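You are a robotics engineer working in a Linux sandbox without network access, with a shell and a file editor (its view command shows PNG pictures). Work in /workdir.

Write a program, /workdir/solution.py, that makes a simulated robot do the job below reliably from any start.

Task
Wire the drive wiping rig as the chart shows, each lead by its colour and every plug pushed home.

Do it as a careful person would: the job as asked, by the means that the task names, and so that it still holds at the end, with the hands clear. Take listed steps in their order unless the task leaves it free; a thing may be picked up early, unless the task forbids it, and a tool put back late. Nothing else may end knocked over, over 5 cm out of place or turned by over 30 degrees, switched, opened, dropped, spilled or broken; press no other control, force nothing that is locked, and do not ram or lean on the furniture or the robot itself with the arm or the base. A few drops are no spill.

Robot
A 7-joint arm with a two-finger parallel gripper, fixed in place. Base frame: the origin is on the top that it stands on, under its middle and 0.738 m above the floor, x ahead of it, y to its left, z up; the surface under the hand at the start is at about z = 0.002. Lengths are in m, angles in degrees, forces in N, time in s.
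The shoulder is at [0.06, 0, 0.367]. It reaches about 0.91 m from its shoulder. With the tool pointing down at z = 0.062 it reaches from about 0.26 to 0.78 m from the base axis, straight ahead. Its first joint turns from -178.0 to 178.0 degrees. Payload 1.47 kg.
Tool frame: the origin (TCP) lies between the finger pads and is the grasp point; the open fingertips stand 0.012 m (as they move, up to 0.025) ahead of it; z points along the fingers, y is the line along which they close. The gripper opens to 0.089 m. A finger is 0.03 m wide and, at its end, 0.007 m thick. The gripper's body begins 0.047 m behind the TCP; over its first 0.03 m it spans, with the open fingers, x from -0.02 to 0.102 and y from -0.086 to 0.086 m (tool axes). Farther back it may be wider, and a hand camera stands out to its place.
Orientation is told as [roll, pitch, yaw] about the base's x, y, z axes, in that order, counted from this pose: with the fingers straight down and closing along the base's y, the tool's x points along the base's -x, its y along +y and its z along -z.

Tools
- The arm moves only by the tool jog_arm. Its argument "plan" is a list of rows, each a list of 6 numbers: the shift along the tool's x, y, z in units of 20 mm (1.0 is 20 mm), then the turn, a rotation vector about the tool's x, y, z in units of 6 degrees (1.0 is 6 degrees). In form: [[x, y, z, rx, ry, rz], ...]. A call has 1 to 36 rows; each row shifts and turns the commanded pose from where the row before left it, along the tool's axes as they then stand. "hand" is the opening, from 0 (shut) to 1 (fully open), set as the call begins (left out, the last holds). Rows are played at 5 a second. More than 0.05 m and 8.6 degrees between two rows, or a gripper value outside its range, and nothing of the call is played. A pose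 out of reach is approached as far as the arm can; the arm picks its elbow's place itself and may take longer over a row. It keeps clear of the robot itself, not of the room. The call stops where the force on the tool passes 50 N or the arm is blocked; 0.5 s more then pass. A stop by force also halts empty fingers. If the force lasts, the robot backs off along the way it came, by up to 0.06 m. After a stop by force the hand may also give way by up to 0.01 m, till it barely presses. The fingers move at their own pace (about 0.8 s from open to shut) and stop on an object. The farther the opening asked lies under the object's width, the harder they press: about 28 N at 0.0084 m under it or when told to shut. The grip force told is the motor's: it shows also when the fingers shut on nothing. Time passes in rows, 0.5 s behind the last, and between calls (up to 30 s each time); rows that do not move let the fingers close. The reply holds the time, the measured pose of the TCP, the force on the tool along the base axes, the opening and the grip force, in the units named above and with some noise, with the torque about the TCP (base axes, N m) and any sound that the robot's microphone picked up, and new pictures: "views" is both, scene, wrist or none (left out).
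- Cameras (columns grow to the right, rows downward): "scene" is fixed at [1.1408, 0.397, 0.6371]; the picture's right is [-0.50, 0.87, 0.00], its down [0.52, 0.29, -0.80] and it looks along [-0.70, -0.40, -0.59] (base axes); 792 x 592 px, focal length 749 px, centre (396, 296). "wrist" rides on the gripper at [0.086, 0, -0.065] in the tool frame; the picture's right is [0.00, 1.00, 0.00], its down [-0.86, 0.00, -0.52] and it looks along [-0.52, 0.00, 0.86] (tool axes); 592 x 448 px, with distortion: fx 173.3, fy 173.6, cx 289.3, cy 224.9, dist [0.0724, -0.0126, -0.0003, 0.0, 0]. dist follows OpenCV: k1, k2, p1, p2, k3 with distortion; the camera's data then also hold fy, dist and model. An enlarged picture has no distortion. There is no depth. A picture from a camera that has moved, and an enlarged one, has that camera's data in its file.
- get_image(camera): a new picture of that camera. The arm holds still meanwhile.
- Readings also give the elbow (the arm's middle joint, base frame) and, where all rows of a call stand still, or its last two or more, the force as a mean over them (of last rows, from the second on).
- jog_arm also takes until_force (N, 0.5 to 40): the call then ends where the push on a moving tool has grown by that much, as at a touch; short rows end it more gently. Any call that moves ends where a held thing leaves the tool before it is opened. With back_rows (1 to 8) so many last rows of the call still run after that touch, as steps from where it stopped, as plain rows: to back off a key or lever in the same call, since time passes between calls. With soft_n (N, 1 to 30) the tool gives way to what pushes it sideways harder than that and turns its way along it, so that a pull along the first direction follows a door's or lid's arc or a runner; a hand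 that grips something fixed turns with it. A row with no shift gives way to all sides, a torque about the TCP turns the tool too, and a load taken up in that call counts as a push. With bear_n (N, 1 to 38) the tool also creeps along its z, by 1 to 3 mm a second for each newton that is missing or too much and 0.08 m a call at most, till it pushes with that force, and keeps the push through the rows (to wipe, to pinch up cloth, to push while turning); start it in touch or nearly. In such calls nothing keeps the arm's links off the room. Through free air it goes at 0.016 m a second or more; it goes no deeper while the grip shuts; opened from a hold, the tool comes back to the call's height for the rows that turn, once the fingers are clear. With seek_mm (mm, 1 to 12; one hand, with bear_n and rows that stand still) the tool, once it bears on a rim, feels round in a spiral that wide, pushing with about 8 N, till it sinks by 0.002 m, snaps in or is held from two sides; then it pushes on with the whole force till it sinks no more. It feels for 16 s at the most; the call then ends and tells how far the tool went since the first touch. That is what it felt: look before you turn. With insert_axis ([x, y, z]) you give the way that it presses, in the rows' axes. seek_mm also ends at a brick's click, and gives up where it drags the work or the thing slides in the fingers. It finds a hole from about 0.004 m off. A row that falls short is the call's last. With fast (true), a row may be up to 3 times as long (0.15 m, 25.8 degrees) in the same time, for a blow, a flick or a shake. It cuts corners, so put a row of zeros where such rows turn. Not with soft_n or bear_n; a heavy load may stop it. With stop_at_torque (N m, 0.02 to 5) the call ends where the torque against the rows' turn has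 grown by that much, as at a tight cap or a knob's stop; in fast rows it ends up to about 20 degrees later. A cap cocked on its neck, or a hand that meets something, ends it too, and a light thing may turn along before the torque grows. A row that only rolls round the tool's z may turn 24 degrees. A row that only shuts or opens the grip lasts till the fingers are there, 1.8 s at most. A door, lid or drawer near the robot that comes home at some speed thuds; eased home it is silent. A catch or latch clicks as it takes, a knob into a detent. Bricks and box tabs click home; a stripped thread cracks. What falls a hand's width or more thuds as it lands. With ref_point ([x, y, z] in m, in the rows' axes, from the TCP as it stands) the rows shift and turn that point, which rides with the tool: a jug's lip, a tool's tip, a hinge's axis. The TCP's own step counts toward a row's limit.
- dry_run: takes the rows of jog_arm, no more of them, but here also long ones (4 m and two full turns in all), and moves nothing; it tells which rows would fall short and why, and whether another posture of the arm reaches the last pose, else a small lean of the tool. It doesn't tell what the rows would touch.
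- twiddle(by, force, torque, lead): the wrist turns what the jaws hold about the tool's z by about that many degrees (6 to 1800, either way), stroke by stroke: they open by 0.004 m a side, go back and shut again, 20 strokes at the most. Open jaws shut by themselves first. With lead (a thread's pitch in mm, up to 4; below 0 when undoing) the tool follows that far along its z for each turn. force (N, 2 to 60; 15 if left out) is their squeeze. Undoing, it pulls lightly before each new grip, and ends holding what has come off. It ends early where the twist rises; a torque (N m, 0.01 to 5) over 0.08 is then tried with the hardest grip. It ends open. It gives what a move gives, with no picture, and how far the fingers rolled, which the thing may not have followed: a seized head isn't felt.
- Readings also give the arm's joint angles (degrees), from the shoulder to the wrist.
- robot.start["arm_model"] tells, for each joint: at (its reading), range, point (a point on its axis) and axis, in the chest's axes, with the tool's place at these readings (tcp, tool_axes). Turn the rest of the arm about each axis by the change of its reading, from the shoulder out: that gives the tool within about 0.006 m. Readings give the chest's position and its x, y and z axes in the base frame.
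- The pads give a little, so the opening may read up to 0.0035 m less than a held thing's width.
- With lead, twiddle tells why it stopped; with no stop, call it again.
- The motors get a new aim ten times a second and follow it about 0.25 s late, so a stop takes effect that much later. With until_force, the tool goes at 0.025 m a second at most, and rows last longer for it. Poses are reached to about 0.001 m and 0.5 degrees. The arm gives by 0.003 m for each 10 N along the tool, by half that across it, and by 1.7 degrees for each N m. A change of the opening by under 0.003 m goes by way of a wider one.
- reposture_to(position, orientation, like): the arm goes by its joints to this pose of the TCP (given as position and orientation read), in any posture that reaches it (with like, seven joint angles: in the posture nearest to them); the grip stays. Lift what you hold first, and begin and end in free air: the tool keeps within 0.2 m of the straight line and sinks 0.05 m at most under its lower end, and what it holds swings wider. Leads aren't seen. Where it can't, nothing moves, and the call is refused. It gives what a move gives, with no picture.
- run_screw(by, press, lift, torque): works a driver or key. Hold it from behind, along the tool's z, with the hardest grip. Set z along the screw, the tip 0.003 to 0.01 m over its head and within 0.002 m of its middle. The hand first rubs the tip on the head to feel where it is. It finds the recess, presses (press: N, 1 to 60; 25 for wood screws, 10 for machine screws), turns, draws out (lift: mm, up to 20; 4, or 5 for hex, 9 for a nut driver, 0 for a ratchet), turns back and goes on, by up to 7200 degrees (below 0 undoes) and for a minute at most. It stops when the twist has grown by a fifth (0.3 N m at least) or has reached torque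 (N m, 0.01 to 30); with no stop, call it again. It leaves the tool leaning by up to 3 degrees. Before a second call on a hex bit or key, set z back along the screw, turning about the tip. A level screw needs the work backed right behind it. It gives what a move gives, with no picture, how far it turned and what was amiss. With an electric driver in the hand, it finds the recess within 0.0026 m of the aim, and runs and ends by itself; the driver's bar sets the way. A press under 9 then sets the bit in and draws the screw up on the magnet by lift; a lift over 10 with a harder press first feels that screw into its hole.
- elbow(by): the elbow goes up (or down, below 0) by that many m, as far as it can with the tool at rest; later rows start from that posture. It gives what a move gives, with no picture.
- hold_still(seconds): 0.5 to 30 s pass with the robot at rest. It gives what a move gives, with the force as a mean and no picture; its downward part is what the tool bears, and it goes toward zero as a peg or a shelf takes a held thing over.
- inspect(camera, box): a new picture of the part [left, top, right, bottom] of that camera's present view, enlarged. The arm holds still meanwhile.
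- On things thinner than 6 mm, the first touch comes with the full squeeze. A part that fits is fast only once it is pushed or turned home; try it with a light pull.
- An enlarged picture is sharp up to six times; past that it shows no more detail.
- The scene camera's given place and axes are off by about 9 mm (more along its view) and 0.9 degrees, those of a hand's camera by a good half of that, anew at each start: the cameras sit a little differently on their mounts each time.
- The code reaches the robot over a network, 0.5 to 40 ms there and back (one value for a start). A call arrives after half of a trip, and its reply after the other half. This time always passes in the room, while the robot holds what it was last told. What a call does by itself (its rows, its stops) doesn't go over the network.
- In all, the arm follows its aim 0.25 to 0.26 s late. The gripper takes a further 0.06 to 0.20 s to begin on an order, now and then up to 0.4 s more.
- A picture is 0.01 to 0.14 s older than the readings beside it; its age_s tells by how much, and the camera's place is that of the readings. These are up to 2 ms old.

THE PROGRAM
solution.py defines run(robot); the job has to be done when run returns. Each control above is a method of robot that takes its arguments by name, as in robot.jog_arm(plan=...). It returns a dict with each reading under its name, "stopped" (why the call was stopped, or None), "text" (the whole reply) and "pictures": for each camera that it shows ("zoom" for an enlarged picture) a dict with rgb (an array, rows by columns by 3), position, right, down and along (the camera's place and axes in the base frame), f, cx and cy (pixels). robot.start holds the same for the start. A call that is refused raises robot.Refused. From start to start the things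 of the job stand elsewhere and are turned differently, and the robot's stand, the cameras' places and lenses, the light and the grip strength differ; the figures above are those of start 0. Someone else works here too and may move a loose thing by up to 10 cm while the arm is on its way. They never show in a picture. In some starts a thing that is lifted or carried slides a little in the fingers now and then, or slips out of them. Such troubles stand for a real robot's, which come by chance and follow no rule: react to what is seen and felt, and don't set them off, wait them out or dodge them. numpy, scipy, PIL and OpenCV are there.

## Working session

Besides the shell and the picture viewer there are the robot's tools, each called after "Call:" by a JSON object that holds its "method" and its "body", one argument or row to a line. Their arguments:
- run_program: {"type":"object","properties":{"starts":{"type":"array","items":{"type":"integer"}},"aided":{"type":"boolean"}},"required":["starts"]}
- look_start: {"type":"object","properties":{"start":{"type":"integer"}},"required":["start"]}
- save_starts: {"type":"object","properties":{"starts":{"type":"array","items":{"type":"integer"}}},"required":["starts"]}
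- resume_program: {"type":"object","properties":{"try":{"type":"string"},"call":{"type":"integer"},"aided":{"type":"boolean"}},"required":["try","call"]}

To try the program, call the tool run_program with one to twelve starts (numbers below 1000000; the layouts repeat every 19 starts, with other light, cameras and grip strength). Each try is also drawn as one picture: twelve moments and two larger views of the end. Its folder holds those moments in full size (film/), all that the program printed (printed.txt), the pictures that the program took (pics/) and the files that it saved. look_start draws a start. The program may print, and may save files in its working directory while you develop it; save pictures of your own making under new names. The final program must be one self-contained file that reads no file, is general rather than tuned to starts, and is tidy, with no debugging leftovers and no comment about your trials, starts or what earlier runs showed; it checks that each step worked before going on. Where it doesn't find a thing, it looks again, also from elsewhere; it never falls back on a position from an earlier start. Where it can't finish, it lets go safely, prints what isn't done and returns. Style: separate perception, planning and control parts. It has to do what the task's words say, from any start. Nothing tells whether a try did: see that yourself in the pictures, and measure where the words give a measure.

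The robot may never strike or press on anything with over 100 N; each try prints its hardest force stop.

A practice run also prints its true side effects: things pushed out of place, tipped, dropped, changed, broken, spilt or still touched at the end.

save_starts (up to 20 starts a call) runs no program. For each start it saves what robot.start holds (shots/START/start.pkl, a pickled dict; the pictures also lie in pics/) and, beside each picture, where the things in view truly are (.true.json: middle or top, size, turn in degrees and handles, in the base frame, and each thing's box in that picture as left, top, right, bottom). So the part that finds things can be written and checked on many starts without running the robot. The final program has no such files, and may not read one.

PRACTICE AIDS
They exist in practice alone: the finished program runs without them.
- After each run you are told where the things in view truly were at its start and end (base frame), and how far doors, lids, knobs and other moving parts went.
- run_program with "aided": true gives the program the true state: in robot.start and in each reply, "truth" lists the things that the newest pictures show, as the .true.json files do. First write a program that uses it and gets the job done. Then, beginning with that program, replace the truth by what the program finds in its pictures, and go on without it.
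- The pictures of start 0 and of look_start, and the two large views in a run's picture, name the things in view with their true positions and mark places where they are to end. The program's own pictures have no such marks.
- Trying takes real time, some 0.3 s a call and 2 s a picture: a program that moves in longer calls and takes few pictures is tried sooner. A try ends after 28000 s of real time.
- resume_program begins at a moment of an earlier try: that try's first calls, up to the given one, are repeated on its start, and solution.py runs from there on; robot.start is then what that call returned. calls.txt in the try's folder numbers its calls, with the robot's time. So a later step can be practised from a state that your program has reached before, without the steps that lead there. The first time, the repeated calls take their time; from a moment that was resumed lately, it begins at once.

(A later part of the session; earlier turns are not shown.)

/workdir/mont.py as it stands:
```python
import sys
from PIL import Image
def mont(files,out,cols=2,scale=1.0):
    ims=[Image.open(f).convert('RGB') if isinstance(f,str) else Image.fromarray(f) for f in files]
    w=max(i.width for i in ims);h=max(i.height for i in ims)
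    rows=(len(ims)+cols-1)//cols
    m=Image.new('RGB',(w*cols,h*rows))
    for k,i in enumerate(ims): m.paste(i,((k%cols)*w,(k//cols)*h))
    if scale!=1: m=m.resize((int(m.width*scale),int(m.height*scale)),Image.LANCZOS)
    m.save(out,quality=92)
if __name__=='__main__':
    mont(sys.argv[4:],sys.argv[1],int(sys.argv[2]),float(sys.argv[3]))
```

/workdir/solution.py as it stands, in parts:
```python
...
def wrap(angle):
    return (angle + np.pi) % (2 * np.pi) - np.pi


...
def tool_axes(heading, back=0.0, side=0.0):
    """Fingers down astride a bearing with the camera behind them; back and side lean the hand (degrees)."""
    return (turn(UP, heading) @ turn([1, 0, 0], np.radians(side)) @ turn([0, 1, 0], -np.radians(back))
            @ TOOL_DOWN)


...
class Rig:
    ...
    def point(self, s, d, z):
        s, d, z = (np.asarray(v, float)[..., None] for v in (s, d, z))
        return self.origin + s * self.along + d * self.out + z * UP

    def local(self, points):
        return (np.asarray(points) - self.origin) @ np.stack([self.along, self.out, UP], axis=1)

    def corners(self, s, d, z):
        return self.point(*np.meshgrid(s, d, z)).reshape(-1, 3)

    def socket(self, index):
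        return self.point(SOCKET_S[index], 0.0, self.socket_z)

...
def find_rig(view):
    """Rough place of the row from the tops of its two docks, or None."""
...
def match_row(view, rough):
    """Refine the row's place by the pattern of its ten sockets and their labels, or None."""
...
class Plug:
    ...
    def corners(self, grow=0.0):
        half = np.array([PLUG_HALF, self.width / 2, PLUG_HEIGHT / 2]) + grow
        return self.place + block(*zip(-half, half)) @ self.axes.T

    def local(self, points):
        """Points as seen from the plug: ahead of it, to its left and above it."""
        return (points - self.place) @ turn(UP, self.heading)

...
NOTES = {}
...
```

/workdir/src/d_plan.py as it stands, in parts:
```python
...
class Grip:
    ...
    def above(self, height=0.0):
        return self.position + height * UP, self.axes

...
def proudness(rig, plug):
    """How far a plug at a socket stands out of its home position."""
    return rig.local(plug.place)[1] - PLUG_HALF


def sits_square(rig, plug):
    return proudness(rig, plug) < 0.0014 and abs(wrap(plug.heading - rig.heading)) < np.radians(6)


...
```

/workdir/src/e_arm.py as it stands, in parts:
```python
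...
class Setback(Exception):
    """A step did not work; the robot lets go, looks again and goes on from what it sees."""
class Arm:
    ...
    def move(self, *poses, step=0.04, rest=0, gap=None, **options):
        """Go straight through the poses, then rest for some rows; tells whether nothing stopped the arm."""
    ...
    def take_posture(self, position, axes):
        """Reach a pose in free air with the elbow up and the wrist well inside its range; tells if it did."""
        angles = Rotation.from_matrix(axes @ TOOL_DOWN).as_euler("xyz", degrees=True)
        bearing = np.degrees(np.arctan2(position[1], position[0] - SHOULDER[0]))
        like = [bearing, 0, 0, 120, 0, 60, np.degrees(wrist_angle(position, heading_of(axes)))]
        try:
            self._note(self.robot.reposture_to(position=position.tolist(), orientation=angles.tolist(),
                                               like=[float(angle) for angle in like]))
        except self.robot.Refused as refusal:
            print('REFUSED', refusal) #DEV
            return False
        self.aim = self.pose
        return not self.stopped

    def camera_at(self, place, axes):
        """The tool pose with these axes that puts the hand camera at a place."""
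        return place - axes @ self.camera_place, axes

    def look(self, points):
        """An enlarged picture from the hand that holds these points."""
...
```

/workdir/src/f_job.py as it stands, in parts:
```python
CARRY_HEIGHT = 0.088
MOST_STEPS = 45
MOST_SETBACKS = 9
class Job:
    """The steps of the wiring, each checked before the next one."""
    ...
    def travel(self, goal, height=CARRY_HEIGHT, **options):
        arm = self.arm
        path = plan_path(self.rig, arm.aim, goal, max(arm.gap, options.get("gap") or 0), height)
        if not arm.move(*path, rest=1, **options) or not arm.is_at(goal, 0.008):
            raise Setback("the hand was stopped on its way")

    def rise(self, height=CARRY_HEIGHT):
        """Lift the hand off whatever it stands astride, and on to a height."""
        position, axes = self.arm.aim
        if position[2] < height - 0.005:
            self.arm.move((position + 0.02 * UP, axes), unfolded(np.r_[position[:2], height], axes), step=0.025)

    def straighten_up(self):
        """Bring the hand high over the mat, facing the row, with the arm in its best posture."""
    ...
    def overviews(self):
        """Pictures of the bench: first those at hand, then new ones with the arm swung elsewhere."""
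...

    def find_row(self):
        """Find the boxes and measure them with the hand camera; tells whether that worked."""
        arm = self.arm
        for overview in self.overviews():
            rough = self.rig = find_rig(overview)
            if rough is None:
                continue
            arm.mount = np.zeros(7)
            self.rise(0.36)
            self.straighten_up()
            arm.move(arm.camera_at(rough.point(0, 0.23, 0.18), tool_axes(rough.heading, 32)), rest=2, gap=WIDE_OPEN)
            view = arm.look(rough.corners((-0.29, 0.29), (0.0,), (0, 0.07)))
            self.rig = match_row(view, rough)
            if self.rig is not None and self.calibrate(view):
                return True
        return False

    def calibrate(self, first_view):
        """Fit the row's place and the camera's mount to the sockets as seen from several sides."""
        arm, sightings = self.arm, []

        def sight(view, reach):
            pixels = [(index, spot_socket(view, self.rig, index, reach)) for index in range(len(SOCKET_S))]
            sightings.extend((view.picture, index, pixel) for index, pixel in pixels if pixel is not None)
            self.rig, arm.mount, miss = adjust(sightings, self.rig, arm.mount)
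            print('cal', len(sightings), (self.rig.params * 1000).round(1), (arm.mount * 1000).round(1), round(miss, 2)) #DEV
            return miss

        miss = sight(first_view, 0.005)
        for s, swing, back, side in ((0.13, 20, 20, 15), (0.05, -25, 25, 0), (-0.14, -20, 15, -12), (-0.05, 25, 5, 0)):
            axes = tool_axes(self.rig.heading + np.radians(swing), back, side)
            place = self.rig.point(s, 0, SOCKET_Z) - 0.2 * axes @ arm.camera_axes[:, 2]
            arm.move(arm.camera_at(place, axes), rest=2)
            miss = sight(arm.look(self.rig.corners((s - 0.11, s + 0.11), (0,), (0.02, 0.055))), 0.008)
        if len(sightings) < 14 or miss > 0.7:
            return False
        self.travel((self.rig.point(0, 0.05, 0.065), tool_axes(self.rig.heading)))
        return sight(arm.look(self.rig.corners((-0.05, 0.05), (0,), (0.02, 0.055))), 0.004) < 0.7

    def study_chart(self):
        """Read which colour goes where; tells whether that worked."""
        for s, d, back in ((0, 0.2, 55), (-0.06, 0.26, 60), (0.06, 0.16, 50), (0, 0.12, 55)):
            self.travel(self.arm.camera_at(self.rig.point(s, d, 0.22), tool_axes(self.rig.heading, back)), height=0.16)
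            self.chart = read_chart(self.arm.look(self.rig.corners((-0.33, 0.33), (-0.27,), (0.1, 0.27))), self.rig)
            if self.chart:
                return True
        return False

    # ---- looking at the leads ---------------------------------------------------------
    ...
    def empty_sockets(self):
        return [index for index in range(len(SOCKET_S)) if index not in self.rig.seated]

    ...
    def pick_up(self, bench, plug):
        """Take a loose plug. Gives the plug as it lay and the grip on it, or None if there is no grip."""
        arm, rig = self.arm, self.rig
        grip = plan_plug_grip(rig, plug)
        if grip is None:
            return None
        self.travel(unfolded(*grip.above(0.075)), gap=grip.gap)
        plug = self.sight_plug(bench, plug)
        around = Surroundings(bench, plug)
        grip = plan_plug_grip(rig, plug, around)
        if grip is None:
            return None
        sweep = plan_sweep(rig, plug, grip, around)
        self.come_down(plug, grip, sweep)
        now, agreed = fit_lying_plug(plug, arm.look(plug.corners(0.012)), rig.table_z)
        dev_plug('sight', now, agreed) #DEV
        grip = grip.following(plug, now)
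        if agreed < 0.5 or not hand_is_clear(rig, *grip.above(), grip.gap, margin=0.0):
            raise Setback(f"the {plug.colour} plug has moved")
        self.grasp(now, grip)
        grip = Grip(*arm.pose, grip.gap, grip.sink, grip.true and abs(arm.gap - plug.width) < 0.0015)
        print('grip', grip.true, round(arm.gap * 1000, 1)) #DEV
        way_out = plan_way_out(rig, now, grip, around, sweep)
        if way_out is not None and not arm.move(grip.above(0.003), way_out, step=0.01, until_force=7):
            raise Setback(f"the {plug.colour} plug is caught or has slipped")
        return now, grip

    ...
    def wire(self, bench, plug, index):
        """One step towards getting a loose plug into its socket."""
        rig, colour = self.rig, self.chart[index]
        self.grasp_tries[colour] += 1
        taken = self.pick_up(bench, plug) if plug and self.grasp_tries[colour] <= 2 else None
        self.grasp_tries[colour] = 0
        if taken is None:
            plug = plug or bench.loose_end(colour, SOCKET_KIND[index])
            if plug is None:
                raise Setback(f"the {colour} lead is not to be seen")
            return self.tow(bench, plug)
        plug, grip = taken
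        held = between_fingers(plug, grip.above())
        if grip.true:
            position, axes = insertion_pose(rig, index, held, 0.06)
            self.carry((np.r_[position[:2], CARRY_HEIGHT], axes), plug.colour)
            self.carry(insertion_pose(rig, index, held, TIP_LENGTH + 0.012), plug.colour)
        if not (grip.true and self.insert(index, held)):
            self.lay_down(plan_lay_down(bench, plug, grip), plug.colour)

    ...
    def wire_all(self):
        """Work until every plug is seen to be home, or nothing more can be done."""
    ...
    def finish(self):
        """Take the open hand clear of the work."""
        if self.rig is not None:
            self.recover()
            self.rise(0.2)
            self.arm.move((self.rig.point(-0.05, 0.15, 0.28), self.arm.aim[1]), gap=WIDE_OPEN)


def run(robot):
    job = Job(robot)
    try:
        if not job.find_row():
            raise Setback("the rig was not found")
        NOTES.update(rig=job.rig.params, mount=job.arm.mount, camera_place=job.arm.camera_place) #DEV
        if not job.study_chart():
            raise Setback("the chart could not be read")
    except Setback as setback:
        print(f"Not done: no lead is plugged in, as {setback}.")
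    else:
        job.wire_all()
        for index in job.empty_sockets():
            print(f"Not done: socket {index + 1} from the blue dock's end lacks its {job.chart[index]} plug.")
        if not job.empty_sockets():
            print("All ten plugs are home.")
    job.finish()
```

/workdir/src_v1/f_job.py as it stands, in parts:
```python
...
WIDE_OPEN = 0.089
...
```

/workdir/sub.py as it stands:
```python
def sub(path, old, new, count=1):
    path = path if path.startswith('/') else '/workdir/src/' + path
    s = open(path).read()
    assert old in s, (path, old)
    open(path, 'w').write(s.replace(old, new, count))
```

View /workdir/v/m.jpg

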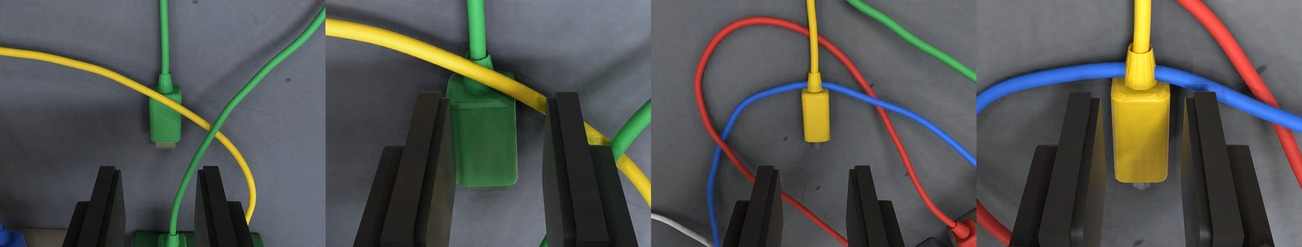

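```bash
cd /workdir && python3 - <<'EOF'
import glob,re,numpy as np
P=[]
for d in glob.glob('runs/01[0125]_*'):
    L=[l for l in open(d+'/out.txt') if l.startswith('seat')][-10:]
    for l in L:
        m=re.match(r'seat (\d) proud (\S+) .* a(\S+) \| err \[(.*?)\]',l)
        if m: P.append((float(m.group(2)),float(m.group(2))+float(m.group(4).split()[0]),float(m.group(3))))
P=np.array(P); print(len(P),[(t,int((P[:,0]>t).sum())) for t in (0.6,0.7,0.8,0.9,1.0,1.2)], P[:,2].min()); print(P[(P[:,0]>0.65)|(P[:,1]>0.9)])
EOF
cat > ed.py <<'EOF'
from sub import sub
sub('d_plan.py','''def sits_square(rig, plug):
    return proudness(rig, plug) < 0.0014 and abs(wrap(plug.heading - rig.heading)) < np.radians(6)''','''def sits_square(rig, plug):
    """Whether a plug in a socket sits straight and close to the face."""
    return proudness(rig, plug) < 0.001 and abs(wrap(plug.heading - rig.heading)) < np.radians(6)''')
sub('f_job.py','''        if way_out is not None and not arm.move(grip.above(0.003), way_out, step=0.01, until_force=7):
            raise Setback(f"the {plug.colour} plug is caught or has slipped")
''','''        if way_out is not None and not arm.move(grip.above(0.003), way_out, step=0.003, until_force=3.5):
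            if not arm.holding or rig.local(arm.position)[1] < 0.075:
                raise Setback(f"the {plug.colour} plug is caught or has slipped")
''')
s=open('src/f_job.py').read()
a=s.index('    def find_row(self):'); b=s.index('    def calibrate(self')
s=s[:a]+'''    def get_ready(self):
        """Find the rig and read its chart, from one overview after the other; tells whether that worked."""
        for overview in self.overviews():
            try:
                self.calibrate(self.find_row(overview))
                self.study_chart()
                return True
            except Setback as setback:
                print(f"Looking again, as {setback}.")
        return False

    def find_row(self, overview):
        """Find the boxes and turn the hand camera to their sockets. Gives that view."""
        arm = self.arm
        rough = self.rig = find_rig(overview)
        if rough is None:
            raise Setback("the docks are not to be seen")
        arm.mount = np.zeros(7)
        self.rise(0.36)
        self.straighten_up()
        arm.move(arm.camera_at(rough.point(0, 0.23, 0.18), tool_axes(rough.heading, 32)), rest=2, gap=WIDE_OPEN)
        view = arm.look(rough.corners((-0.29, 0.29), (0.0,), (0, 0.07)))
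        self.rig = match_row(view, rough)
        if self.rig is None:
            raise Setback("the sockets are not to be seen")
        return view

'''+s[b:]
open('src/f_job.py','w').write(s)
sub('f_job.py','''        if len(sightings) < 14 or miss > 0.7:
            return False
        self.travel((self.rig.point(0, 0.05, 0.065), tool_axes(self.rig.heading)))
        return sight(arm.look(self.rig.corners((-0.05, 0.05), (0,), (0.02, 0.055))), 0.004) < 0.7
''','''        if len(sightings) < 14 or miss > 0.7:
            raise Setback("the sightings of the sockets do not agree")
        self.travel((self.rig.point(0, 0.05, 0.065), tool_axes(self.rig.heading)))
        if sight(arm.look(self.rig.corners((-0.05, 0.05), (0,), (0.02, 0.055))), 0.004) > 0.7:
            raise Setback("the close look at the sockets does not agree")
''')
sub('f_job.py','''        """Read which colour goes where; tells whether that worked."""''','''        """Read which colour goes where."""''')
sub('f_job.py','''            if self.chart:
                return True
        return False
''','''            if self.chart:
                return
        raise Setback("the chart cannot be read")
''')
s=open('src/f_job.py').read()
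s=s[:s.index('def run(robot):')]+'''def run(robot):
    job = Job(robot)
    try:
        if job.get_ready():
            NOTES.update(rig=job.rig.params, mount=job.arm.mount, camera_place=job.arm.camera_place) #DEV
            job.wire_all()
    except robot.Refused as refusal:
        print(f"The robot refused a step: {refusal}")
    job.finish()
    job.report()
'''
s=s.replace('''gap=WIDE_OPEN)


def run(robot):''','''gap=WIDE_OPEN)

    def report(self):
        if self.chart is None:
            print("Not done: no lead is plugged in, as the rig or its chart could not be made out.")
        elif not self.empty_sockets():
            print("All ten plugs are home.")
        else:
            for index in self.empty_sockets():
                print(f"Not done: socket {index + 1} from the blue dock's end lacks its {self.chart[index]} plug.")


def run(robot):''')
open('src/f_job.py','w').write(s)
sub('e_arm.py','''        except self.robot.Refused as refusal:
            print('REFUSED', refusal) #DEV''','''        except self.robot.Refused:
            print('REFUSED') #DEV''')
sub('f_job.py','''        """One step towards getting a loose plug into its socket."""''','''        """One step towards getting a loose plug into its socket; after two failed grasps it is towed first."""''')
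sub('f_job.py','MOST_STEPS = 45','MOST_STEPS = 60')
EOF
python3 ed.py && ./build.sh final && awk 'length>120{print FILENAME": "FNR": "length}' solution.py; python3 -m pyflakes solution.py 2>&1 | head; python3 -m pycodestyle --max-line-length=120 solution.py 2>&1 | head; grep -n "print(" solution.py; grep -n -B3 "^class Plug\|^# =====\|^CARRY" solution.py | head -90
```

```text
407 [(0.6, 15), (0.7, 14), (0.8, 11), (0.9, 6), (1.0, 4), (1.2, 3)] 0.58
[[ 0.8   0.    0.95]
 [-0.    1.    1.  ]
 [ 0.8   0.6   1.  ]
 [ 0.1   1.    0.94]
 [-0.3   1.    0.95]
 [-0.2   0.9   0.95]
 [ 1.2   1.8   0.92]
 [ 1.6   0.7   0.97]
 [ 0.9   0.3   0.95]
 [ 0.9   0.2   0.95]
 [ 0.9   0.8   0.93]
 [ 1.    0.2   1.  ]
 [ 2.    2.5   0.58]
 [ 1.    0.2   0.96]
 [ 0.9   0.9   0.95]
 [ 0.9   0.1   1.  ]
 [ 0.7   0.6   0.89]
 [ 1.5   0.6   1.  ]
 [ 0.8   0.    0.95]]
python3.13: No module named pyflakes
python3.13: No module named pycodestyle
1149:                print(f"Looking again, as {setback}.")
1424:        print(f"The {plug.colour} plug in socket {index + 1} is seated anew.")
1476:                print(f"Setback: {setback}.")
1491:            print("Not done: no lead is plugged in, as the rig or its chart could not be made out.")
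1493:            print("All ten plugs are home.")
1496:                print(f"Not done: socket {index + 1} from the blue dock's end lacks its {self.chart[index]} plug.")
1505:        print(f"The robot refused a step: {refusal}")
10-from scipy.optimize import least_squares
11-from scipy.spatial.transform import Rotation
12-
13:# ======================================================================================
14-# The shapes of the things and of the robot
15:# ======================================================================================
--
76-    return np.stack(np.meshgrid(x, y, z), axis=-1).reshape(-1, 3)
77-
78-
79:# ======================================================================================
80-# Perception
81:# ======================================================================================
--
296-    return chart
297-
298-
299:class Plug:
--
578-        return Plug(colour, kind, places[-1][1], turn(UP, self.rig.heading)) if places else None
579-
580-
581:# ======================================================================================
582-# Planning
583:# ======================================================================================
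--
952-    return across + [goal]
953-
954-
955:# ======================================================================================
956-# Control
957:# ======================================================================================
--
1087-        return View(dict(reply["pictures"]["zoom"], position=place), self.mount, fingers)
1088-
1089-
1090:CARRY_HEIGHT = 0.088
```

```bash
cd /workdir && python3 - <<'EOF'
import ast,re
s=open('solution.py').read(); t=ast.parse(s)
names=[n.name for n in ast.walk(t) if isinstance(n,(ast.FunctionDef,ast.ClassDef))]+[x.id for n in t.body if isinstance(n,ast.Assign) for tg in n.targets for x in ast.walk(tg) if isinstance(x,ast.Name)]
print([n for n in names if len(re.findall(r'\b'+n+r'\b',s))<2])
for f in ast.walk(t):
    if isinstance(f,ast.FunctionDef):
        st={x.id for x in ast.walk(f) if isinstance(x,ast.Name) and isinstance(x.ctx,ast.Store)}|{a.arg for a in f.args.args}
        ld={x.id for x in ast.walk(f) if isinstance(x,ast.Name) and isinstance(x.ctx,ast.Load)}
        if st-ld-{'_','self'}: print(f.name,st-ld-{'_','self'})
import builtins
defined=set(names)|set(dir(builtins))|{'cv2','np','ndimage','least_squares','Rotation'}|{x.id for x in ast.walk(t) if isinstance(x,ast.Name) and isinstance(x.ctx,ast.Store)}|{a.arg for a in ast.walk(t) if isinstance(a,ast.arg)}|{'setback','refusal'}
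print({x.id for x in ast.walk(t) if isinstance(x,ast.Name)}-defined)
print([a for a in set(re.findall(r'self\.(\w+) =',s)) if len(re.findall(r'\.'+a+r'\b',s))<2])
print(re.findall(r'DEV|truth|open\(|dev_',s))
EOF
cp solution.py final_a.py
```

```text
['run']
set()
[]
[]
```

Call:
{"method": "run_program", "body": {
  "starts": [190140,190160,190180,190200,190220,190240,190260,190280,190300,190320,190340,190360]
}}

```text
start 190140: the program ran to its end; ended at 374 s after 224 calls; force stops 0; side effects: none; picture: runs/016_start190140/film.png
truly, at the start (base frame, m): green data lead middle [0.637, -0.359, 0.0]; green lead plug middle [0.578, -0.489, 0.01], turned 145.0 degrees; green lead plug middle [0.533, -0.421, 0.01], turned 144.0 degrees; yellow power lead middle [0.573, -0.417, 0.005]; yellow lead plug middle [0.462, -0.493, 0.01], turned 107.0 degrees; yellow lead plug middle [0.441, -0.42, 0.01], turned 110.0 degrees; red power lead middle [0.462, -0.372, 0.005]; red lead plug middle [0.405, -0.492, 0.01], turned 138.0 degrees; red lead plug middle [0.348, -0.441, 0.01], turned 138.0 degrees; blue data lead middle [0.449, -0.221, 0.004]; blue lead plug middle [0.393, -0.342, 0.01], turned 139.0 degrees; blue lead plug middle [0.336, -0.292, 0.01], turned 139.0 degrees; white power lead middle [0.338, -0.116, 0.004]; white lead plug middle [0.232, -0.196, 0.01], turned 110.0 degrees; white lead plug middle [0.205, -0.125, 0.01], turned 110.0 degrees; wiring chart middle [0.108, -0.636, 0.135], turned 136.0 degrees
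truly, at the end (base frame, m): green data lead middle [0.491, -0.456, 0.019]; green lead plug middle [0.426, -0.569, 0.038], turned 135.0 degrees; green lead plug middle [0.376, -0.519, 0.038], turned 135.0 degrees; yellow power lead middle [0.428, -0.423, 0.023]; yellow lead plug middle [0.456, -0.6, 0.038], turned 136.0 degrees; yellow lead plug middle [0.253, -0.396, 0.038], turned 135.0 degrees; red power lead middle [0.403, -0.374, 0.017]; red lead plug middle [0.322, -0.466, 0.038], turned 135.0 degrees; red lead plug middle [0.28, -0.423, 0.038], turned 135.0 degrees; blue data lead middle [0.346, -0.329, 0.02]; blue lead plug middle [0.349, -0.492, 0.038], turned 135.0 degrees; blue lead plug middle [0.177, -0.32, 0.038], turned 134.0 degrees; white power lead middle [0.27, -0.236, 0.018]; white lead plug middle [0.226, -0.369, 0.038], turned 135.0 degrees; white lead plug middle [0.145, -0.289, 0.038], turned 135.0 degrees
truly, parts that move: parts box left lid wing turns from 90 (shut) to 0 (open) degrees: 0 at the start, 0 to 0 on the way, 0 at the end; parts box right lid wing turns from 90 (shut) to 0 (open) degrees: 0 at the start, 0 to 0 on the way, 0 at the end
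All ten plugs are home.

start 190160: the program ran to its end; ended at 489 s after 284 calls; force stops 0; side effects: none; picture: runs/016_start190160/film.png
truly, at the start (base frame, m): green data lead middle [0.752, 0.025, 0.005]; green lead plug middle [0.858, -0.056, 0.009], turned -144.0 degrees; green lead plug middle [0.796, -0.1, 0.01], turned -144.0 degrees; yellow power lead middle [0.643, 0.149, 0.005]; yellow lead plug middle [0.642, 0.016, 0.01], turned 163.0 degrees; yellow lead plug middle [0.57, 0.038, 0.01], turned 163.0 degrees; red power lead middle [0.507, 0.154, 0.005]; red lead plug middle [0.522, 0.022, 0.01], turned 170.0 degrees; red lead plug middle [0.447, 0.035, 0.01], turned 170.0 degrees; blue data lead middle [0.32, 0.165, 0.005]; blue lead plug middle [0.372, 0.071, 0.01], turned -143.0 degrees; blue lead plug middle [0.311, 0.026, 0.01], turned -143.0 degrees; white power lead middle [0.253, 0.233, 0.002]; white lead plug middle [0.263, 0.101, 0.01], turned 168.0 degrees; white lead plug middle [0.189, 0.116, 0.01], turned 168.0 degrees; wiring chart middle [0.441, -0.317, 0.135], turned 177.0 degrees
truly, at the end (base frame, m): green data lead middle [0.619, 0.074, 0.018]; green lead plug middle [0.653, -0.051, 0.038], turned 180.0 degrees; green lead plug middle [0.583, -0.051, 0.038], turned 180.0 degrees; yellow power lead middle [0.554, 0.052, 0.021]; yellow lead plug middle [0.697, -0.052, 0.038], turned -179.0 degrees; yellow lead plug middle [0.409, -0.052, 0.038], turned -180.0 degrees; red power lead middle [0.468, 0.072, 0.015]; red lead plug middle [0.507, -0.052, 0.038], turned -180.0 degrees; red lead plug middle [0.447, -0.052, 0.038], turned -180.0 degrees; blue data lead middle [0.418, 0.057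, 0.022]; blue lead plug middle [0.545, -0.051, 0.038], turned -179.0 degrees; blue lead plug middle [0.301, -0.051, 0.038], turned -180.0 degrees; white power lead middle [0.384, 0.031, 0.031]; white lead plug middle [0.371, -0.052, 0.038], turned -180.0 degrees; white lead plug middle [0.258, -0.051, 0.038], turned 178.0 degrees; wiring chart middle [0.441, -0.317, 0.135], turned 177.0 degrees
truly, parts that move: parts box lid flap turns from 90 (shut) to 0 (open) degrees: 0 at the start, 0 to 0 on the way, 0 at the end
Setback: the blue plug has moved.
Setback: the blue plug has moved.
All ten plugs are home.

start 190180: the program ran to its end; ended at 418 s after 242 calls; force stops 0; side effects: none; picture: runs/016_start190180/film.png
truly, at the start (base frame, m): green data lead middle [0.809, 0.008, 0.005]; green lead plug middle [0.838, -0.122, 0.01], turned 176.0 degrees; green lead plug middle [0.762, -0.117, 0.01], turned 176.0 degrees; yellow power lead middle [0.657, 0.022, 0.005]; yellow lead plug middle [0.724, -0.093, 0.01], turned -166.0 degrees; yellow lead plug middle [0.65, -0.111, 0.01], turned -166.0 degrees; red power lead middle [0.537, 0.052, 0.005]; red lead plug middle [0.599, -0.066, 0.01], turned -169.0 degrees; red lead plug middle [0.525, -0.081, 0.01], turned -169.0 degrees; blue data lead middle [0.427, 0.108, 0.004]; blue lead plug middle [0.457, -0.022, 0.01], turned 177.0 degrees; blue lead plug middle [0.382, -0.017, 0.01], turned 177.0 degrees; white power lead middle [0.236, 0.04, 0.005]; white lead plug middle [0.265, -0.09, 0.01], turned 176.0 degrees; white lead plug middle [0.189, -0.085, 0.01], turned 176.0 degrees; wiring chart middle [0.564, -0.424, 0.135], turned -180.0 degrees
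truly, at the end (base frame, m): green data lead middle [0.66, -0.026, 0.019]; green lead plug middle [0.703, -0.151, 0.038], turned -180.0 degrees; green lead plug middle [0.633, -0.151, 0.038], turned -180.0 degrees; yellow power lead middle [0.602, -0.048, 0.021]; yellow lead plug middle [0.747, -0.152, 0.038], turned -180.0 degrees; yellow lead plug middle [0.459, -0.152, 0.038], turned 180.0 degrees; red power lead middle [0.523, -0.027, 0.017]; red lead plug middle [0.557, -0.152, 0.038], turned -180.0 degrees; red lead plug middle [0.497, -0.152, 0.038], turned -180.0 degrees; blue data lead middle [0.471, -0.038, 0.02]; blue lead plug middle [0.595, -0.151, 0.038], turned -179.0 degrees; blue lead plug middle [0.351, -0.151, 0.038], turned 180.0 degrees; white power lead middle [0.367, -0.026, 0.02]; white lead plug middle [0.421, -0.152, 0.038], turned -180.0 degrees; white lead plug middle [0.307, -0.152, 0.038], turned -180.0 degrees
truly, parts that move: parts box lid flap turns from 90 (shut) to 0 (open) degrees: 0 at the start, 0 to 0 on the way, 0 at the end
All ten plugs are home.

start 190200: the program ran to its end; ended at 386 s after 228 calls; force stops 0; side effects: none; picture: runs/016_start190200/film.png
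truly, at the start (base frame, m): green data lead middle [0.673, 0.206, 0.005]; green lead plug middle [0.752, 0.095, 0.01], turned -159.0 degrees; green lead plug middle [0.691, 0.083, 0.01], turned -150.0 degrees; yellow power lead middle [0.61, 0.12, 0.006]; yellow lead plug middle [0.684, 0.011, 0.01], turned -161.0 degrees; yellow lead plug middle [0.611, -0.014, 0.01], turned -163.0 degrees; red power lead middle [0.45, 0.108, 0.009]; red lead plug middle [0.55, 0.025, 0.01], turned -146.0 degrees; red lead plug middle [0.488, -0.018, 0.01], turned -146.0 degrees; blue data lead middle [0.426, 0.187, 0.005]; blue lead plug middle [0.416, 0.054, 0.01], turned 159.0 degrees; blue lead plug middle [0.346, 0.081, 0.01], turned 160.0 degrees; white power lead middle [0.3, 0.128, 0.005]; white lead plug middle [0.315, -0.004, 0.01], turned 172.0 degrees; white lead plug middle [0.24, 0.01, 0.01], turned 169.0 degrees; wiring chart middle [0.461, -0.316, 0.135], turned -176.0 degrees
truly, at the end (base frame, m): green data lead middle [0.622, 0.048, 0.025]; green lead plug middle [0.703, -0.051, 0.038], turned -179.0 degrees; green lead plug middle [0.633, -0.051, 0.038], turned -180.0 degrees; yellow power lead middle [0.606, 0.053, 0.024]; yellow lead plug middle [0.747, -0.052, 0.038], turned -179.0 degrees; yellow lead plug middle [0.459, -0.052, 0.038], turned 180.0 degrees; red power lead middle [0.524, 0.073, 0.019]; red lead plug middle [0.557, -0.051, 0.037], turned -179.0 degrees; red lead plug middle [0.497, -0.052, 0.038], turned -179.0 degrees; blue data lead middle [0.473, 0.063, 0.023]; blue lead plug middle [0.595, -0.051, 0.038], turned -180.0 degrees; blue lead plug middle [0.351, -0.051, 0.038], turned 179.0 degrees; white power lead middle [0.367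, 0.074, 0.019]; white lead plug middle [0.421, -0.052, 0.038], turned -179.0 degrees; white lead plug middle [0.307, -0.052, 0.038], turned -180.0 degrees; wiring chart middle [0.461, -0.316, 0.135], turned -176.0 degrees
truly, parts that move: parts box lid flap turns from 90 (shut) to 0 (open) degrees: 0 at the start, 0 to 0 on the way, 0 at the end
All ten plugs are home.

start 190220: the program ran to its end; ended at 515 s after 299 calls; force stops 0; side effects: none; picture: runs/016_start190220/film.png
truly, at the start (base frame, m): green data lead middle [0.565, -0.516, 0.005]; green lead plug middle [0.584, -0.647, 0.01], turned 171.0 degrees; green lead plug middle [0.509, -0.636, 0.01], turned 171.0 degrees; yellow power lead middle [0.541, -0.367, 0.006]; yellow lead plug middle [0.485, -0.487, 0.01], turned 138.0 degrees; yellow lead plug middle [0.428, -0.437, 0.01], turned 138.0 degrees; red power lead middle [0.49, -0.366, 0.005]; red lead plug middle [0.432, -0.486, 0.01], turned 138.0 degrees; red lead plug middle [0.376, -0.435, 0.01], turned 138.0 degrees; blue data lead middle [0.365, -0.28, 0.005]; blue lead plug middle [0.246, -0.341, 0.01], turned 100.0 degrees; blue lead plug middle [0.233, -0.266, 0.01], turned 100.0 degrees; white power lead middle [0.279, -0.138, 0.005]; white lead plug middle [0.186, -0.234, 0.01], turned 119.0 degrees; white lead plug middle [0.149, -0.167, 0.01], turned 119.0 degrees; wiring chart middle [0.074, -0.596, 0.135], turned 138.0 degrees
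truly, at the end (base frame, m): green data lead middle [0.466, -0.439, 0.019]; green lead plug middle [0.426, -0.569, 0.038], turned 135.0 degrees; green lead plug middle [0.376, -0.519, 0.039], turned 136.0 degrees; yellow power lead middle [0.429, -0.424, 0.025]; yellow lead plug middle [0.456, -0.6, 0.038], turned 136.0 degrees; yellow lead plug middle [0.253, -0.396, 0.038], turned 136.0 degrees; red power lead middle [0.397, -0.364, 0.018]; red lead plug middle [0.322, -0.466, 0.038], turned 134.0 degrees; red lead plug middle [0.28, -0.423, 0.038], turned 135.0 degrees; blue data lead middle [0.341, -0.324, 0.019]; blue lead plug middle [0.349, -0.492, 0.038], turned 136.0 degrees; blue lead plug middle [0.177, -0.32, 0.038], turned 134.0 degrees; white power lead middle [0.275, -0.241, 0.019]; white lead plug middle [0.226, -0.369, 0.038], turned 135.0 degrees; white lead plug middle [0.145, -0.289, 0.038], turned 136.0 degrees; wiring chart middle [0.074, -0.596, 0.135], turned 138.0 degrees
truly, parts that move: parts box right lid wing turns from 90 (shut) to 0 (open) degrees: 0 at the start, 0 to 0 on the way, 0 at the end
Setback: something lies under the fingers beside the green plug.
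Setback: the yellow plug has moved.
All ten plugs are home.

start 190240: the program ran to its end; ended at 516 s after 279 calls; force stops 0; side effects: none; picture: runs/016_start190240/film.png
truly, at the start (base frame, m): green data lead middle [0.764, -0.003, 0.005]; green lead plug middle [0.848, -0.106, 0.01], turned -158.0 degrees; green lead plug middle [0.778, -0.135, 0.01], turned -158.0 degrees; yellow power lead middle [0.609, 0.035, 0.005]; yellow lead plug middle [0.608, -0.097, 0.01], turned 163.0 degrees; yellow lead plug middle [0.535, -0.075, 0.01], turned 163.0 degrees; red power lead middle [0.677, -0.039, 0.008]; red lead plug middle [0.686, -0.167, 0.01], turned 172.0 degrees; red lead plug middle [0.61, -0.157, 0.01], turned 172.0 degrees; blue data lead middle [0.365, -0.01, 0.005]; blue lead plug middle [0.417, -0.132, 0.01], turned -174.0 degrees; blue lead plug middle [0.341, -0.141, 0.01], turned -174.0 degrees; white power lead middle [0.243, -0.014, 0.005]; white lead plug middle [0.298, -0.135, 0.01], turned -172.0 degrees; white lead plug middle [0.223, -0.145, 0.01], turned -172.0 degrees
truly, at the end (base frame, m): green data lead middle [0.593, -0.132, 0.029]; green lead plug middle [0.633, -0.201, 0.038], turned -180.0 degrees; green lead plug middle [0.703, -0.201, 0.038], turned 1.0 degrees; yellow power lead middle [0.601, -0.097, 0.024]; yellow lead plug middle [0.747, -0.202, 0.038], turned -180.0 degrees; yellow lead plug middle [0.459, -0.202, 0.038], turned -180.0 degrees; red power lead middle [0.505, -0.093, 0.015]; red lead plug middle [0.557, -0.202, 0.038], turned -179.0 degrees; red lead plug middle [0.497, -0.201, 0.038], turned 179.0 degrees; blue data lead middle [0.47, -0.088, 0.022]; blue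 lead plug middle [0.595, -0.201, 0.038], turned -180.0 degrees; blue lead plug middle [0.351, -0.201, 0.038], turned 179.0 degrees; white power lead middle [0.369, -0.076, 0.02]; white lead plug middle [0.421, -0.202, 0.038], turned -180.0 degrees; white lead plug middle [0.307, -0.202, 0.038], turned -180.0 degrees
truly, parts that move: parts box lid flap turns from 90 (shut) to 0 (open) degrees: 0 at the start, 0 to 0 on the way, 0 at the end
All ten plugs are home.

start 190260: the program ran to its end; ended at 474 s after 277 calls; force stops 0; side effects: none; picture: runs/016_start190260/film.png
truly, at the start (base frame, m): green data lead middle [0.617, -0.368, 0.003]; green lead plug middle [0.554, -0.485, 0.01], turned 135.0 degrees; green lead plug middle [0.5, -0.432, 0.01], turned 135.0 degrees; yellow power lead middle [0.485, -0.406, 0.005]; yellow lead plug middle [0.43, -0.527, 0.01], turned 139.0 degrees; yellow lead plug middle [0.372, -0.477, 0.01], turned 139.0 degrees; red power lead middle [0.377, -0.283, 0.005]; red lead plug middle [0.352, -0.414, 0.01], turned 152.0 degrees; red lead plug middle [0.284, -0.378, 0.01], turned 152.0 degrees; blue data lead middle [0.31, -0.207, 0.005]; blue lead plug middle [0.261, -0.331, 0.01], turned 142.0 degrees; blue lead plug middle [0.202, -0.285, 0.01], turned 142.0 degrees; white power lead middle [0.257, -0.117, 0.005]; white lead plug middle [0.189, -0.232, 0.01], turned 133.0 degrees; white lead plug middle [0.138, -0.177, 0.01], turned 133.0 degrees; wiring chart middle [0.13, -0.648, 0.135], turned 133.0 degrees
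truly, at the end (base frame, m): green data lead middle [0.472, -0.442, 0.018]; green lead plug middle [0.426, -0.569, 0.038], turned 135.0 degrees; green lead plug middle [0.376, -0.519, 0.038], turned 135.0 degrees; yellow power lead middle [0.429, -0.425, 0.024]; yellow lead plug middle [0.456, -0.6, 0.038], turned 136.0 degrees; yellow lead plug middle [0.253, -0.396, 0.038], turned 136.0 degrees; red power lead middle [0.382, -0.35, 0.017]; red lead plug middle [0.322, -0.466, 0.038], turned 135.0 degrees; red lead plug middle [0.28, -0.423, 0.038], turned 136.0 degrees; blue data lead middle [0.337, -0.321, 0.021]; blue lead plug middle [0.349, -0.492, 0.038], turned 136.0 degrees; blue lead plug middle [0.177, -0.32, 0.038], turned 135.0 degrees; white power lead middle [0.267, -0.237, 0.016]; white lead plug middle [0.226, -0.369, 0.038], turned 136.0 degrees; white lead plug middle [0.145, -0.289, 0.038], turned 135.0 degrees; wiring chart middle [0.13, -0.648, 0.135], turned 133.0 degrees
truly, parts that move: parts box left lid wing turns from 90 (shut) to 0 (open) degrees: 0 at the start, 0 to 0 on the way, 0 at the end; parts box right lid wing turns from 90 (shut) to 0 (open) degrees: 0 at the start, 0 to 0 on the way, 0 at the end
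The white plug in socket 3 is seated anew.
All ten plugs are home.

start 190280: the program ran to its end; ended at 497 s after 297 calls; force stops 0; side effects: none; picture: runs/016_start190280/film.png
truly, at the start (base frame, m): green data lead middle [0.777, -0.015, 0.005]; green lead plug middle [0.882, -0.097, 0.01], turned -144.0 degrees; green lead plug middle [0.82, -0.141, 0.01], turned -144.0 degrees; yellow power lead middle [0.643, 0.067, 0.006]; yellow lead plug middle [0.693, -0.055, 0.01], turned -173.0 degrees; yellow lead plug middle [0.617, -0.063, 0.01], turned -176.0 degrees; red power lead middle [0.544, 0.085, 0.006]; red lead plug middle [0.562, -0.046, 0.01], turned 176.0 degrees; red lead plug middle [0.487, -0.036, 0.01], turned 172.0 degrees; blue data lead middle [0.336, 0.11, 0.005]; blue lead plug middle [0.434, 0.021, 0.01], turned -149.0 degrees; blue lead plug middle [0.369, -0.018, 0.01], turned -149.0 degrees; white power lead middle [0.236, 0.163, 0.005]; white lead plug middle [0.298, 0.047, 0.01], turned -173.0 degrees; white lead plug middle [0.215, 0.028, 0.01], turned -175.0 degrees
truly, at the end (base frame, m): green data lead middle [0.654, 0.014, 0.02]; green lead plug middle [0.633, -0.101, 0.038], turned -180.0 degrees; green lead plug middle [0.703, -0.101, 0.038], turned -179.0 degrees; yellow power lead middle [0.591, -0.004, 0.017]; yellow lead plug middle [0.747, -0.102, 0.038], turned -180.0 degrees; yellow lead plug middle [0.459, -0.101, 0.039], turned 180.0 degrees; red power lead middle [0.528, 0.024, 0.018]; red lead plug middle [0.557, -0.102, 0.038], turned -180.0 degrees; red lead plug middle [0.497, -0.102, 0.038], turned -180.0 degrees; blue data lead middle [0.472, 0.012, 0.021]; blue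 lead plug middle [0.595, -0.101, 0.038], turned -180.0 degrees; blue lead plug middle [0.351, -0.101, 0.038], turned 180.0 degrees; white power lead middle [0.367, 0.024, 0.019]; white lead plug middle [0.421, -0.102, 0.038], turned -180.0 degrees; white lead plug middle [0.307, -0.102, 0.038], turned -180.0 degrees; wiring chart middle [0.52, -0.366, 0.135], turned -177.0 degrees
Setback: something lies under the fingers beside the green plug.
All ten plugs are home.

start 190300: the program ran to its end; ended at 387 s after 231 calls; force stops 0; side effects: none; picture: runs/016_start190300/film.png
truly, at the start (base frame, m): green data lead middle [0.462, 0.526, 0.004]; green lead plug middle [0.592, 0.534, 0.01], turned -100.0 degrees; green lead plug middle [0.579, 0.459, 0.01], turned -101.0 degrees; yellow power lead middle [0.425, 0.46, 0.007]; yellow lead plug middle [0.552, 0.419, 0.01], turned -123.0 degrees; yellow lead plug middle [0.508, 0.357, 0.01], turned -124.0 degrees; red power lead middle [0.453, 0.385, 0.007]; red lead plug middle [0.569, 0.319, 0.01], turned -137.0 degrees; red lead plug middle [0.514, 0.267, 0.01], turned -136.0 degrees; blue data lead middle [0.332, 0.416, 0.006]; blue lead plug middle [0.421, 0.318, 0.01], turned -151.0 degrees; blue lead plug middle [0.354, 0.284, 0.01], turned -154.0 degrees; white power lead middle [0.137, 0.173, 0.005]; white lead plug middle [0.263, 0.128, 0.01], turned -126.0 degrees; white lead plug middle [0.218, 0.067, 0.01], turned -126.0 degrees
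truly, at the end (base frame, m): green data lead middle [0.527, 0.42, 0.018]; green lead plug middle [0.639, 0.355, 0.037], turned -134.0 degrees; green lead plug middle [0.59, 0.305, 0.038], turned -135.0 degrees; yellow power lead middle [0.488, 0.346, 0.023]; yellow lead plug middle [0.671, 0.385, 0.038], turned -134.0 degrees; yellow lead plug middle [0.467, 0.182, 0.039], turned -136.0 degrees; red power lead middle [0.411, 0.279, 0.02]; red lead plug middle [0.536, 0.251, 0.038], turned -135.0 degrees; red lead plug middle [0.494, 0.209, 0.038], turned -135.0 degrees; blue data lead middle [0.391, 0.263, 0.024]; blue lead plug middle [0.563, 0.278, 0.038], turned -134.0 degrees; blue lead plug middle [0.391, 0.106, 0.038], turned -135.0 degrees; white power lead middle [0.315, 0.207, 0.019]; white lead plug middle [0.44, 0.155, 0.038], turned -135.0 degrees; white lead plug middle [0.36, 0.074, 0.038], turned -135.0 degrees
truly, parts that move: parts box lid flap turns from 90 (shut) to 0 (open) degrees: 0 at the start, 0 to 0 on the way, 0 at the end
All ten plugs are home.

start 190320: the program ran to its end; ended at 531 s after 323 calls; force stops 0; side effects: none; picture: runs/016_start190320/film.png
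truly, at the start (base frame, m): green data lead middle [0.793, 0.107, 0.005]; green lead plug middle [0.842, -0.017, 0.01], turned -175.0 degrees; green lead plug middle [0.766, -0.024, 0.01], turned -175.0 degrees; yellow power lead middle [0.669, 0.077, 0.005]; yellow lead plug middle [0.694, -0.054, 0.01], turned 174.0 degrees; yellow lead plug middle [0.618, -0.046, 0.01], turned 174.0 degrees; red power lead middle [0.519, 0.125, 0.005]; red lead plug middle [0.565, -0.001, 0.01], turned -176.0 degrees; red lead plug middle [0.489, -0.005, 0.01], turned -176.0 degrees; blue data lead middle [0.382, 0.073, 0.005]; blue lead plug middle [0.432, -0.05, 0.01], turned -175.0 degrees; blue lead plug middle [0.356, -0.057, 0.01], turned -174.0 degrees; white power lead middle [0.343, 0.064, 0.006]; white lead plug middle [0.307, -0.068, 0.01], turned 151.0 degrees; white lead plug middle [0.245, -0.021, 0.01], turned 149.0 degrees; wiring chart middle [0.493, -0.357, 0.135], turned 180.0 degrees
truly, at the end (base frame, m): green data lead middle [0.657, 0.023, 0.017]; green lead plug middle [0.703, -0.101, 0.038], turned -180.0 degrees; green lead plug middle [0.633, -0.101, 0.037], turned -179.0 degrees; yellow power lead middle [0.606, 0.002, 0.022]; yellow lead plug middle [0.747, -0.102, 0.038], turned -179.0 degrees; yellow lead plug middle [0.459, -0.102, 0.038], turned 179.0 degrees; red power lead middle [0.543, 0.021, 0.017]; red lead plug middle [0.557, -0.102, 0.038], turned 180.0 degrees; red lead plug middle [0.497, -0.1, 0.038], turned 180.0 degrees; blue data lead middle [0.59, 0.045, 0.015]; blue lead plug middle [0.595, -0.101, 0.038], turned 180.0 degrees; blue lead plug middle [0.466, -0.01, 0.012], turned 165.0 degrees; white power lead middle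 [0.407, 0.008, 0.019]; white lead plug middle [0.421, -0.101, 0.038], turned 179.0 degrees; white lead plug middle [0.307, -0.102, 0.038], turned 179.0 degrees; wiring chart middle [0.493, -0.357, 0.135], turned 180.0 degrees
Setback: the blue plug is not where it was seen.
Setback: the blue plug is not where it was seen.
Setback: the blue plug has moved.
Setback: the blue plug has moved.
Setback: something lies under the fingers beside the blue plug.
Setback: the blue cable is caught or has slipped.
Not done: socket 2 from the blue dock's end lacks its blue plug.

start 190340: the program ran to its end; ended at 412 s after 244 calls; force stops 0; side effects: none; picture: runs/016_start190340/film.png
truly, at the start (base frame, m): green data lead middle [0.788, 0.051, 0.004]; green lead plug middle [0.817, -0.079, 0.01], turned 176.0 degrees; green lead plug middle [0.741, -0.073, 0.01], turned 176.0 degrees; yellow power lead middle [0.657, -0.028, 0.005]; yellow lead plug middle [0.723, -0.143, 0.01], turned -167.0 degrees; yellow lead plug middle [0.649, -0.16, 0.01], turned -167.0 degrees; red power lead middle [0.514, 0.034, 0.005]; red lead plug middle [0.591, -0.079, 0.01], turned -163.0 degrees; red lead plug middle [0.517, -0.095, 0.01], turned -162.0 degrees; blue data lead middle [0.419, 0.041, 0.005]; blue lead plug middle [0.437, -0.092, 0.01], turned 174.0 degrees; blue lead plug middle [0.363, -0.078, 0.01], turned 170.0 degrees; white power lead middle [0.215, -0.054, 0.005]; white lead plug middle [0.289, -0.165, 0.01], turned -163.0 degrees; white lead plug middle [0.216, -0.187, 0.01], turned -163.0 degrees
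truly, at the end (base frame, m): green data lead middle [0.66, -0.076, 0.02]; green lead plug middle [0.703, -0.201, 0.038], turned -180.0 degrees; green lead plug middle [0.633, -0.201, 0.039], turned -180.0 degrees; yellow power lead middle [0.603, -0.098, 0.022]; yellow lead plug middle [0.747, -0.202, 0.038], turned -179.0 degrees; yellow lead plug middle [0.459, -0.202, 0.038], turned -180.0 degrees; red power lead middle [0.529, -0.077, 0.017]; red lead plug middle [0.557, -0.202, 0.038], turned -180.0 degrees; red lead plug middle [0.497, -0.202, 0.038], turned -180.0 degrees; blue data lead middle [0.472, -0.088, 0.019]; blue lead plug middle [0.595, -0.201, 0.038], turned -179.0 degrees; blue lead plug middle [0.351, -0.201, 0.038], turned 180.0 degrees; white power lead middle [0.369, -0.076, 0.019]; white lead plug middle [0.421, -0.202, 0.038], turned -180.0 degrees; white lead plug middle [0.307, -0.202, 0.038], turned -180.0 degrees
truly, parts that move: parts box lid flap turns from 90 (shut) to 0 (open) degrees: 0 at the start, 0 to 0 on the way, 0 at the end
All ten plugs are home.

start 190360: the program ran to its end; ended at 404 s after 231 calls; force stops 0; side effects: none; picture: runs/016_start190360/film.png
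truly, at the start (base frame, m): green data lead middle [0.755, 0.096, 0.005]; green lead plug middle [0.812, -0.024, 0.01], turned -170.0 degrees; green lead plug middle [0.737, -0.035, 0.01], turned -173.0 degrees; yellow power lead middle [0.636, 0.146, 0.006]; yellow lead plug middle [0.662, 0.014, 0.01], turned 176.0 degrees; yellow lead plug middle [0.591, 0.024, 0.01], turned 173.0 degrees; red power lead middle [0.587, 0.091, 0.005]; red lead plug middle [0.604, -0.041, 0.01], turned 171.0 degrees; red lead plug middle [0.529, -0.029, 0.01], turned 171.0 degrees; blue data lead middle [0.394, 0.071, 0.005]; blue lead plug middle [0.414, -0.061, 0.01], turned 171.0 degrees; blue lead plug middle [0.339, -0.05, 0.01], turned 171.0 degrees; white power lead middle [0.344, 0.142, 0.006]; white lead plug middle [0.387, 0.014, 0.01], turned -177.0 degrees; white lead plug middle [0.311, 0.015, 0.01], turned -180.0 degrees; wiring chart middle [0.503, -0.368, 0.135], turned -176.0 degrees
truly, at the end (base frame, m): green data lead middle [0.61, -0.007, 0.029]; green lead plug middle [0.702, -0.101, 0.038], turned -177.0 degrees; green lead plug middle [0.633, -0.101, 0.038], turned 179.0 degrees; yellow power lead middle [0.603, 0.002, 0.021]; yellow lead plug middle [0.747, -0.102, 0.038], turned -179.0 degrees; yellow lead plug middle [0.459, -0.102, 0.038], turned -180.0 degrees; red power lead middle [0.523, 0.023, 0.016]; red lead plug middle [0.557, -0.102, 0.038], turned -180.0 degrees; red lead plug middle [0.497, -0.102, 0.038], turned -180.0 degrees; blue data lead middle [0.469, 0.012, 0.022]; blue lead plug middle [0.595, -0.101, 0.038], turned -179.0 degrees; blue lead plug middle [0.351, -0.101, 0.038], turned 180.0 degrees; white power lead middle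 [0.358, 0.024, 0.019]; white lead plug middle [0.421, -0.102, 0.038], turned -179.0 degrees; white lead plug middle [0.307, -0.102, 0.038], turned -180.0 degrees; wiring chart middle [0.503, -0.368, 0.135], turned -176.0 degrees
truly, parts that move: parts box left lid wing turns from 90 (shut) to 0 (open) degrees: 0 at the start, 0 to 0 on the way, 0 at the end
All ten plugs are home.
```

```bash
cd /workdir && for d in runs/016_*; do echo "$d: $(cat $d/printed.txt | tr '\n' ' ')"; done
```

```text
runs/016_start190140: All ten plugs are home. 
runs/016_start190160: Setback: the blue plug has moved. Setback: the blue plug has moved. All ten plugs are home. 
runs/016_start190180: All ten plugs are home. 
runs/016_start190200: All ten plugs are home. 
runs/016_start190220: Setback: something lies under the fingers beside the green plug. Setback: the yellow plug has moved. All ten plugs are home. 
runs/016_start190240: All ten plugs are home. 
runs/016_start190260: The white plug in socket 3 is seated anew. All ten plugs are home. 
runs/016_start190280: Setback: something lies under the fingers beside the green plug. All ten plugs are home. 
runs/016_start190300: All ten plugs are home. 
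runs/016_start190320: Setback: the blue plug is not where it was seen. Setback: the blue plug is not where it was seen. Setback: the blue plug has moved. Setback: the blue plug has moved. Setback: something lies under the fingers beside the blue plug. Setback: the blue cable is caught or has slipped. Not done: socket 2 from the blue dock's end lacks its blue plug. 
runs/016_start190340: All ten plugs are home. 
runs/016_start190360: All ten plugs are home. 
```

```bash
cd /workdir && ls runs/016_start190320/pics | grep png | tr '\n' ' ' | cut -c1-1500; echo; head -5 runs/016_start190320/calls.txt; python3 - <<'EOF'
import glob,cv2
from mont import mont
F=sorted(glob.glob('/workdir/runs/016_start190320/pics/*.png')); print(len(F))
ims=[]
for f in F[-36:]:
    im=cv2.imread(f)[:,:,::-1].copy(); cv2.putText(im,f.split('/')[-1][:3],(10,60),0,2,(255,0,255),4); ims.append(im)
mont(ims,'v/m.jpg',6,0.42)
EOF
```

```text
000_scene.png 000_wrist.png 007_zoom.png 010_zoom.png 012_zoom.png 014_zoom.png 017_zoom.png 019_zoom.png 021_zoom.png 024_zoom.png 027_zoom.png 030_zoom.png 032_zoom.png 039_zoom.png 046_zoom.png 049_zoom.png 051_zoom.png 054_zoom.png 063_zoom.png 071_zoom.png 074_zoom.png 076_zoom.png 079_zoom.png 086_zoom.png 094_zoom.png 097_zoom.png 099_zoom.png 113_zoom.png 115_zoom.png 118_zoom.png 120_zoom.png 129_zoom.png 136_zoom.png 138_zoom.png 140_zoom.png 145_zoom.png 153_zoom.png 159_zoom.png 162_zoom.png 164_zoom.png 166_zoom.png 174_zoom.png 180_zoom.png 183_zoom.png 185_zoom.png 187_zoom.png 195_zoom.png 204_zoom.png 206_zoom.png 208_zoom.png 210_zoom.png 217_zoom.png 225_zoom.png 227_zoom.png 230_zoom.png 232_zoom.png 239_zoom.png 246_zoom.png 248_zoom.png 250_zoom.png 252_zoom.png 262_zoom.png 264_zoom.png 266_zoom.png 268_zoom.png 270_zoom.png 273_zoom.png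 275_zoom.png 277_zoom.png 279_zoom.png 291_zoom.png 293_zoom.png 295_zoom.png 299_zoom.png 302_zoom.png 305_zoom.png 307_zoom.png 309_zoom.png 320_zoom.png 322_zoom.png 324_zoom.png 328_zoom.png 331_zoom.png 333_zoom.png 335_zoom.png 340_zoom.png 347_zoom.png 349_zoom.png 351_zoom.png 

1 3.3 s jog_arm
2 5.6 s jog_arm
3 11.3 s reposture_to
4 13.3 s jog_arm
5 13.3 s inspect
89
```

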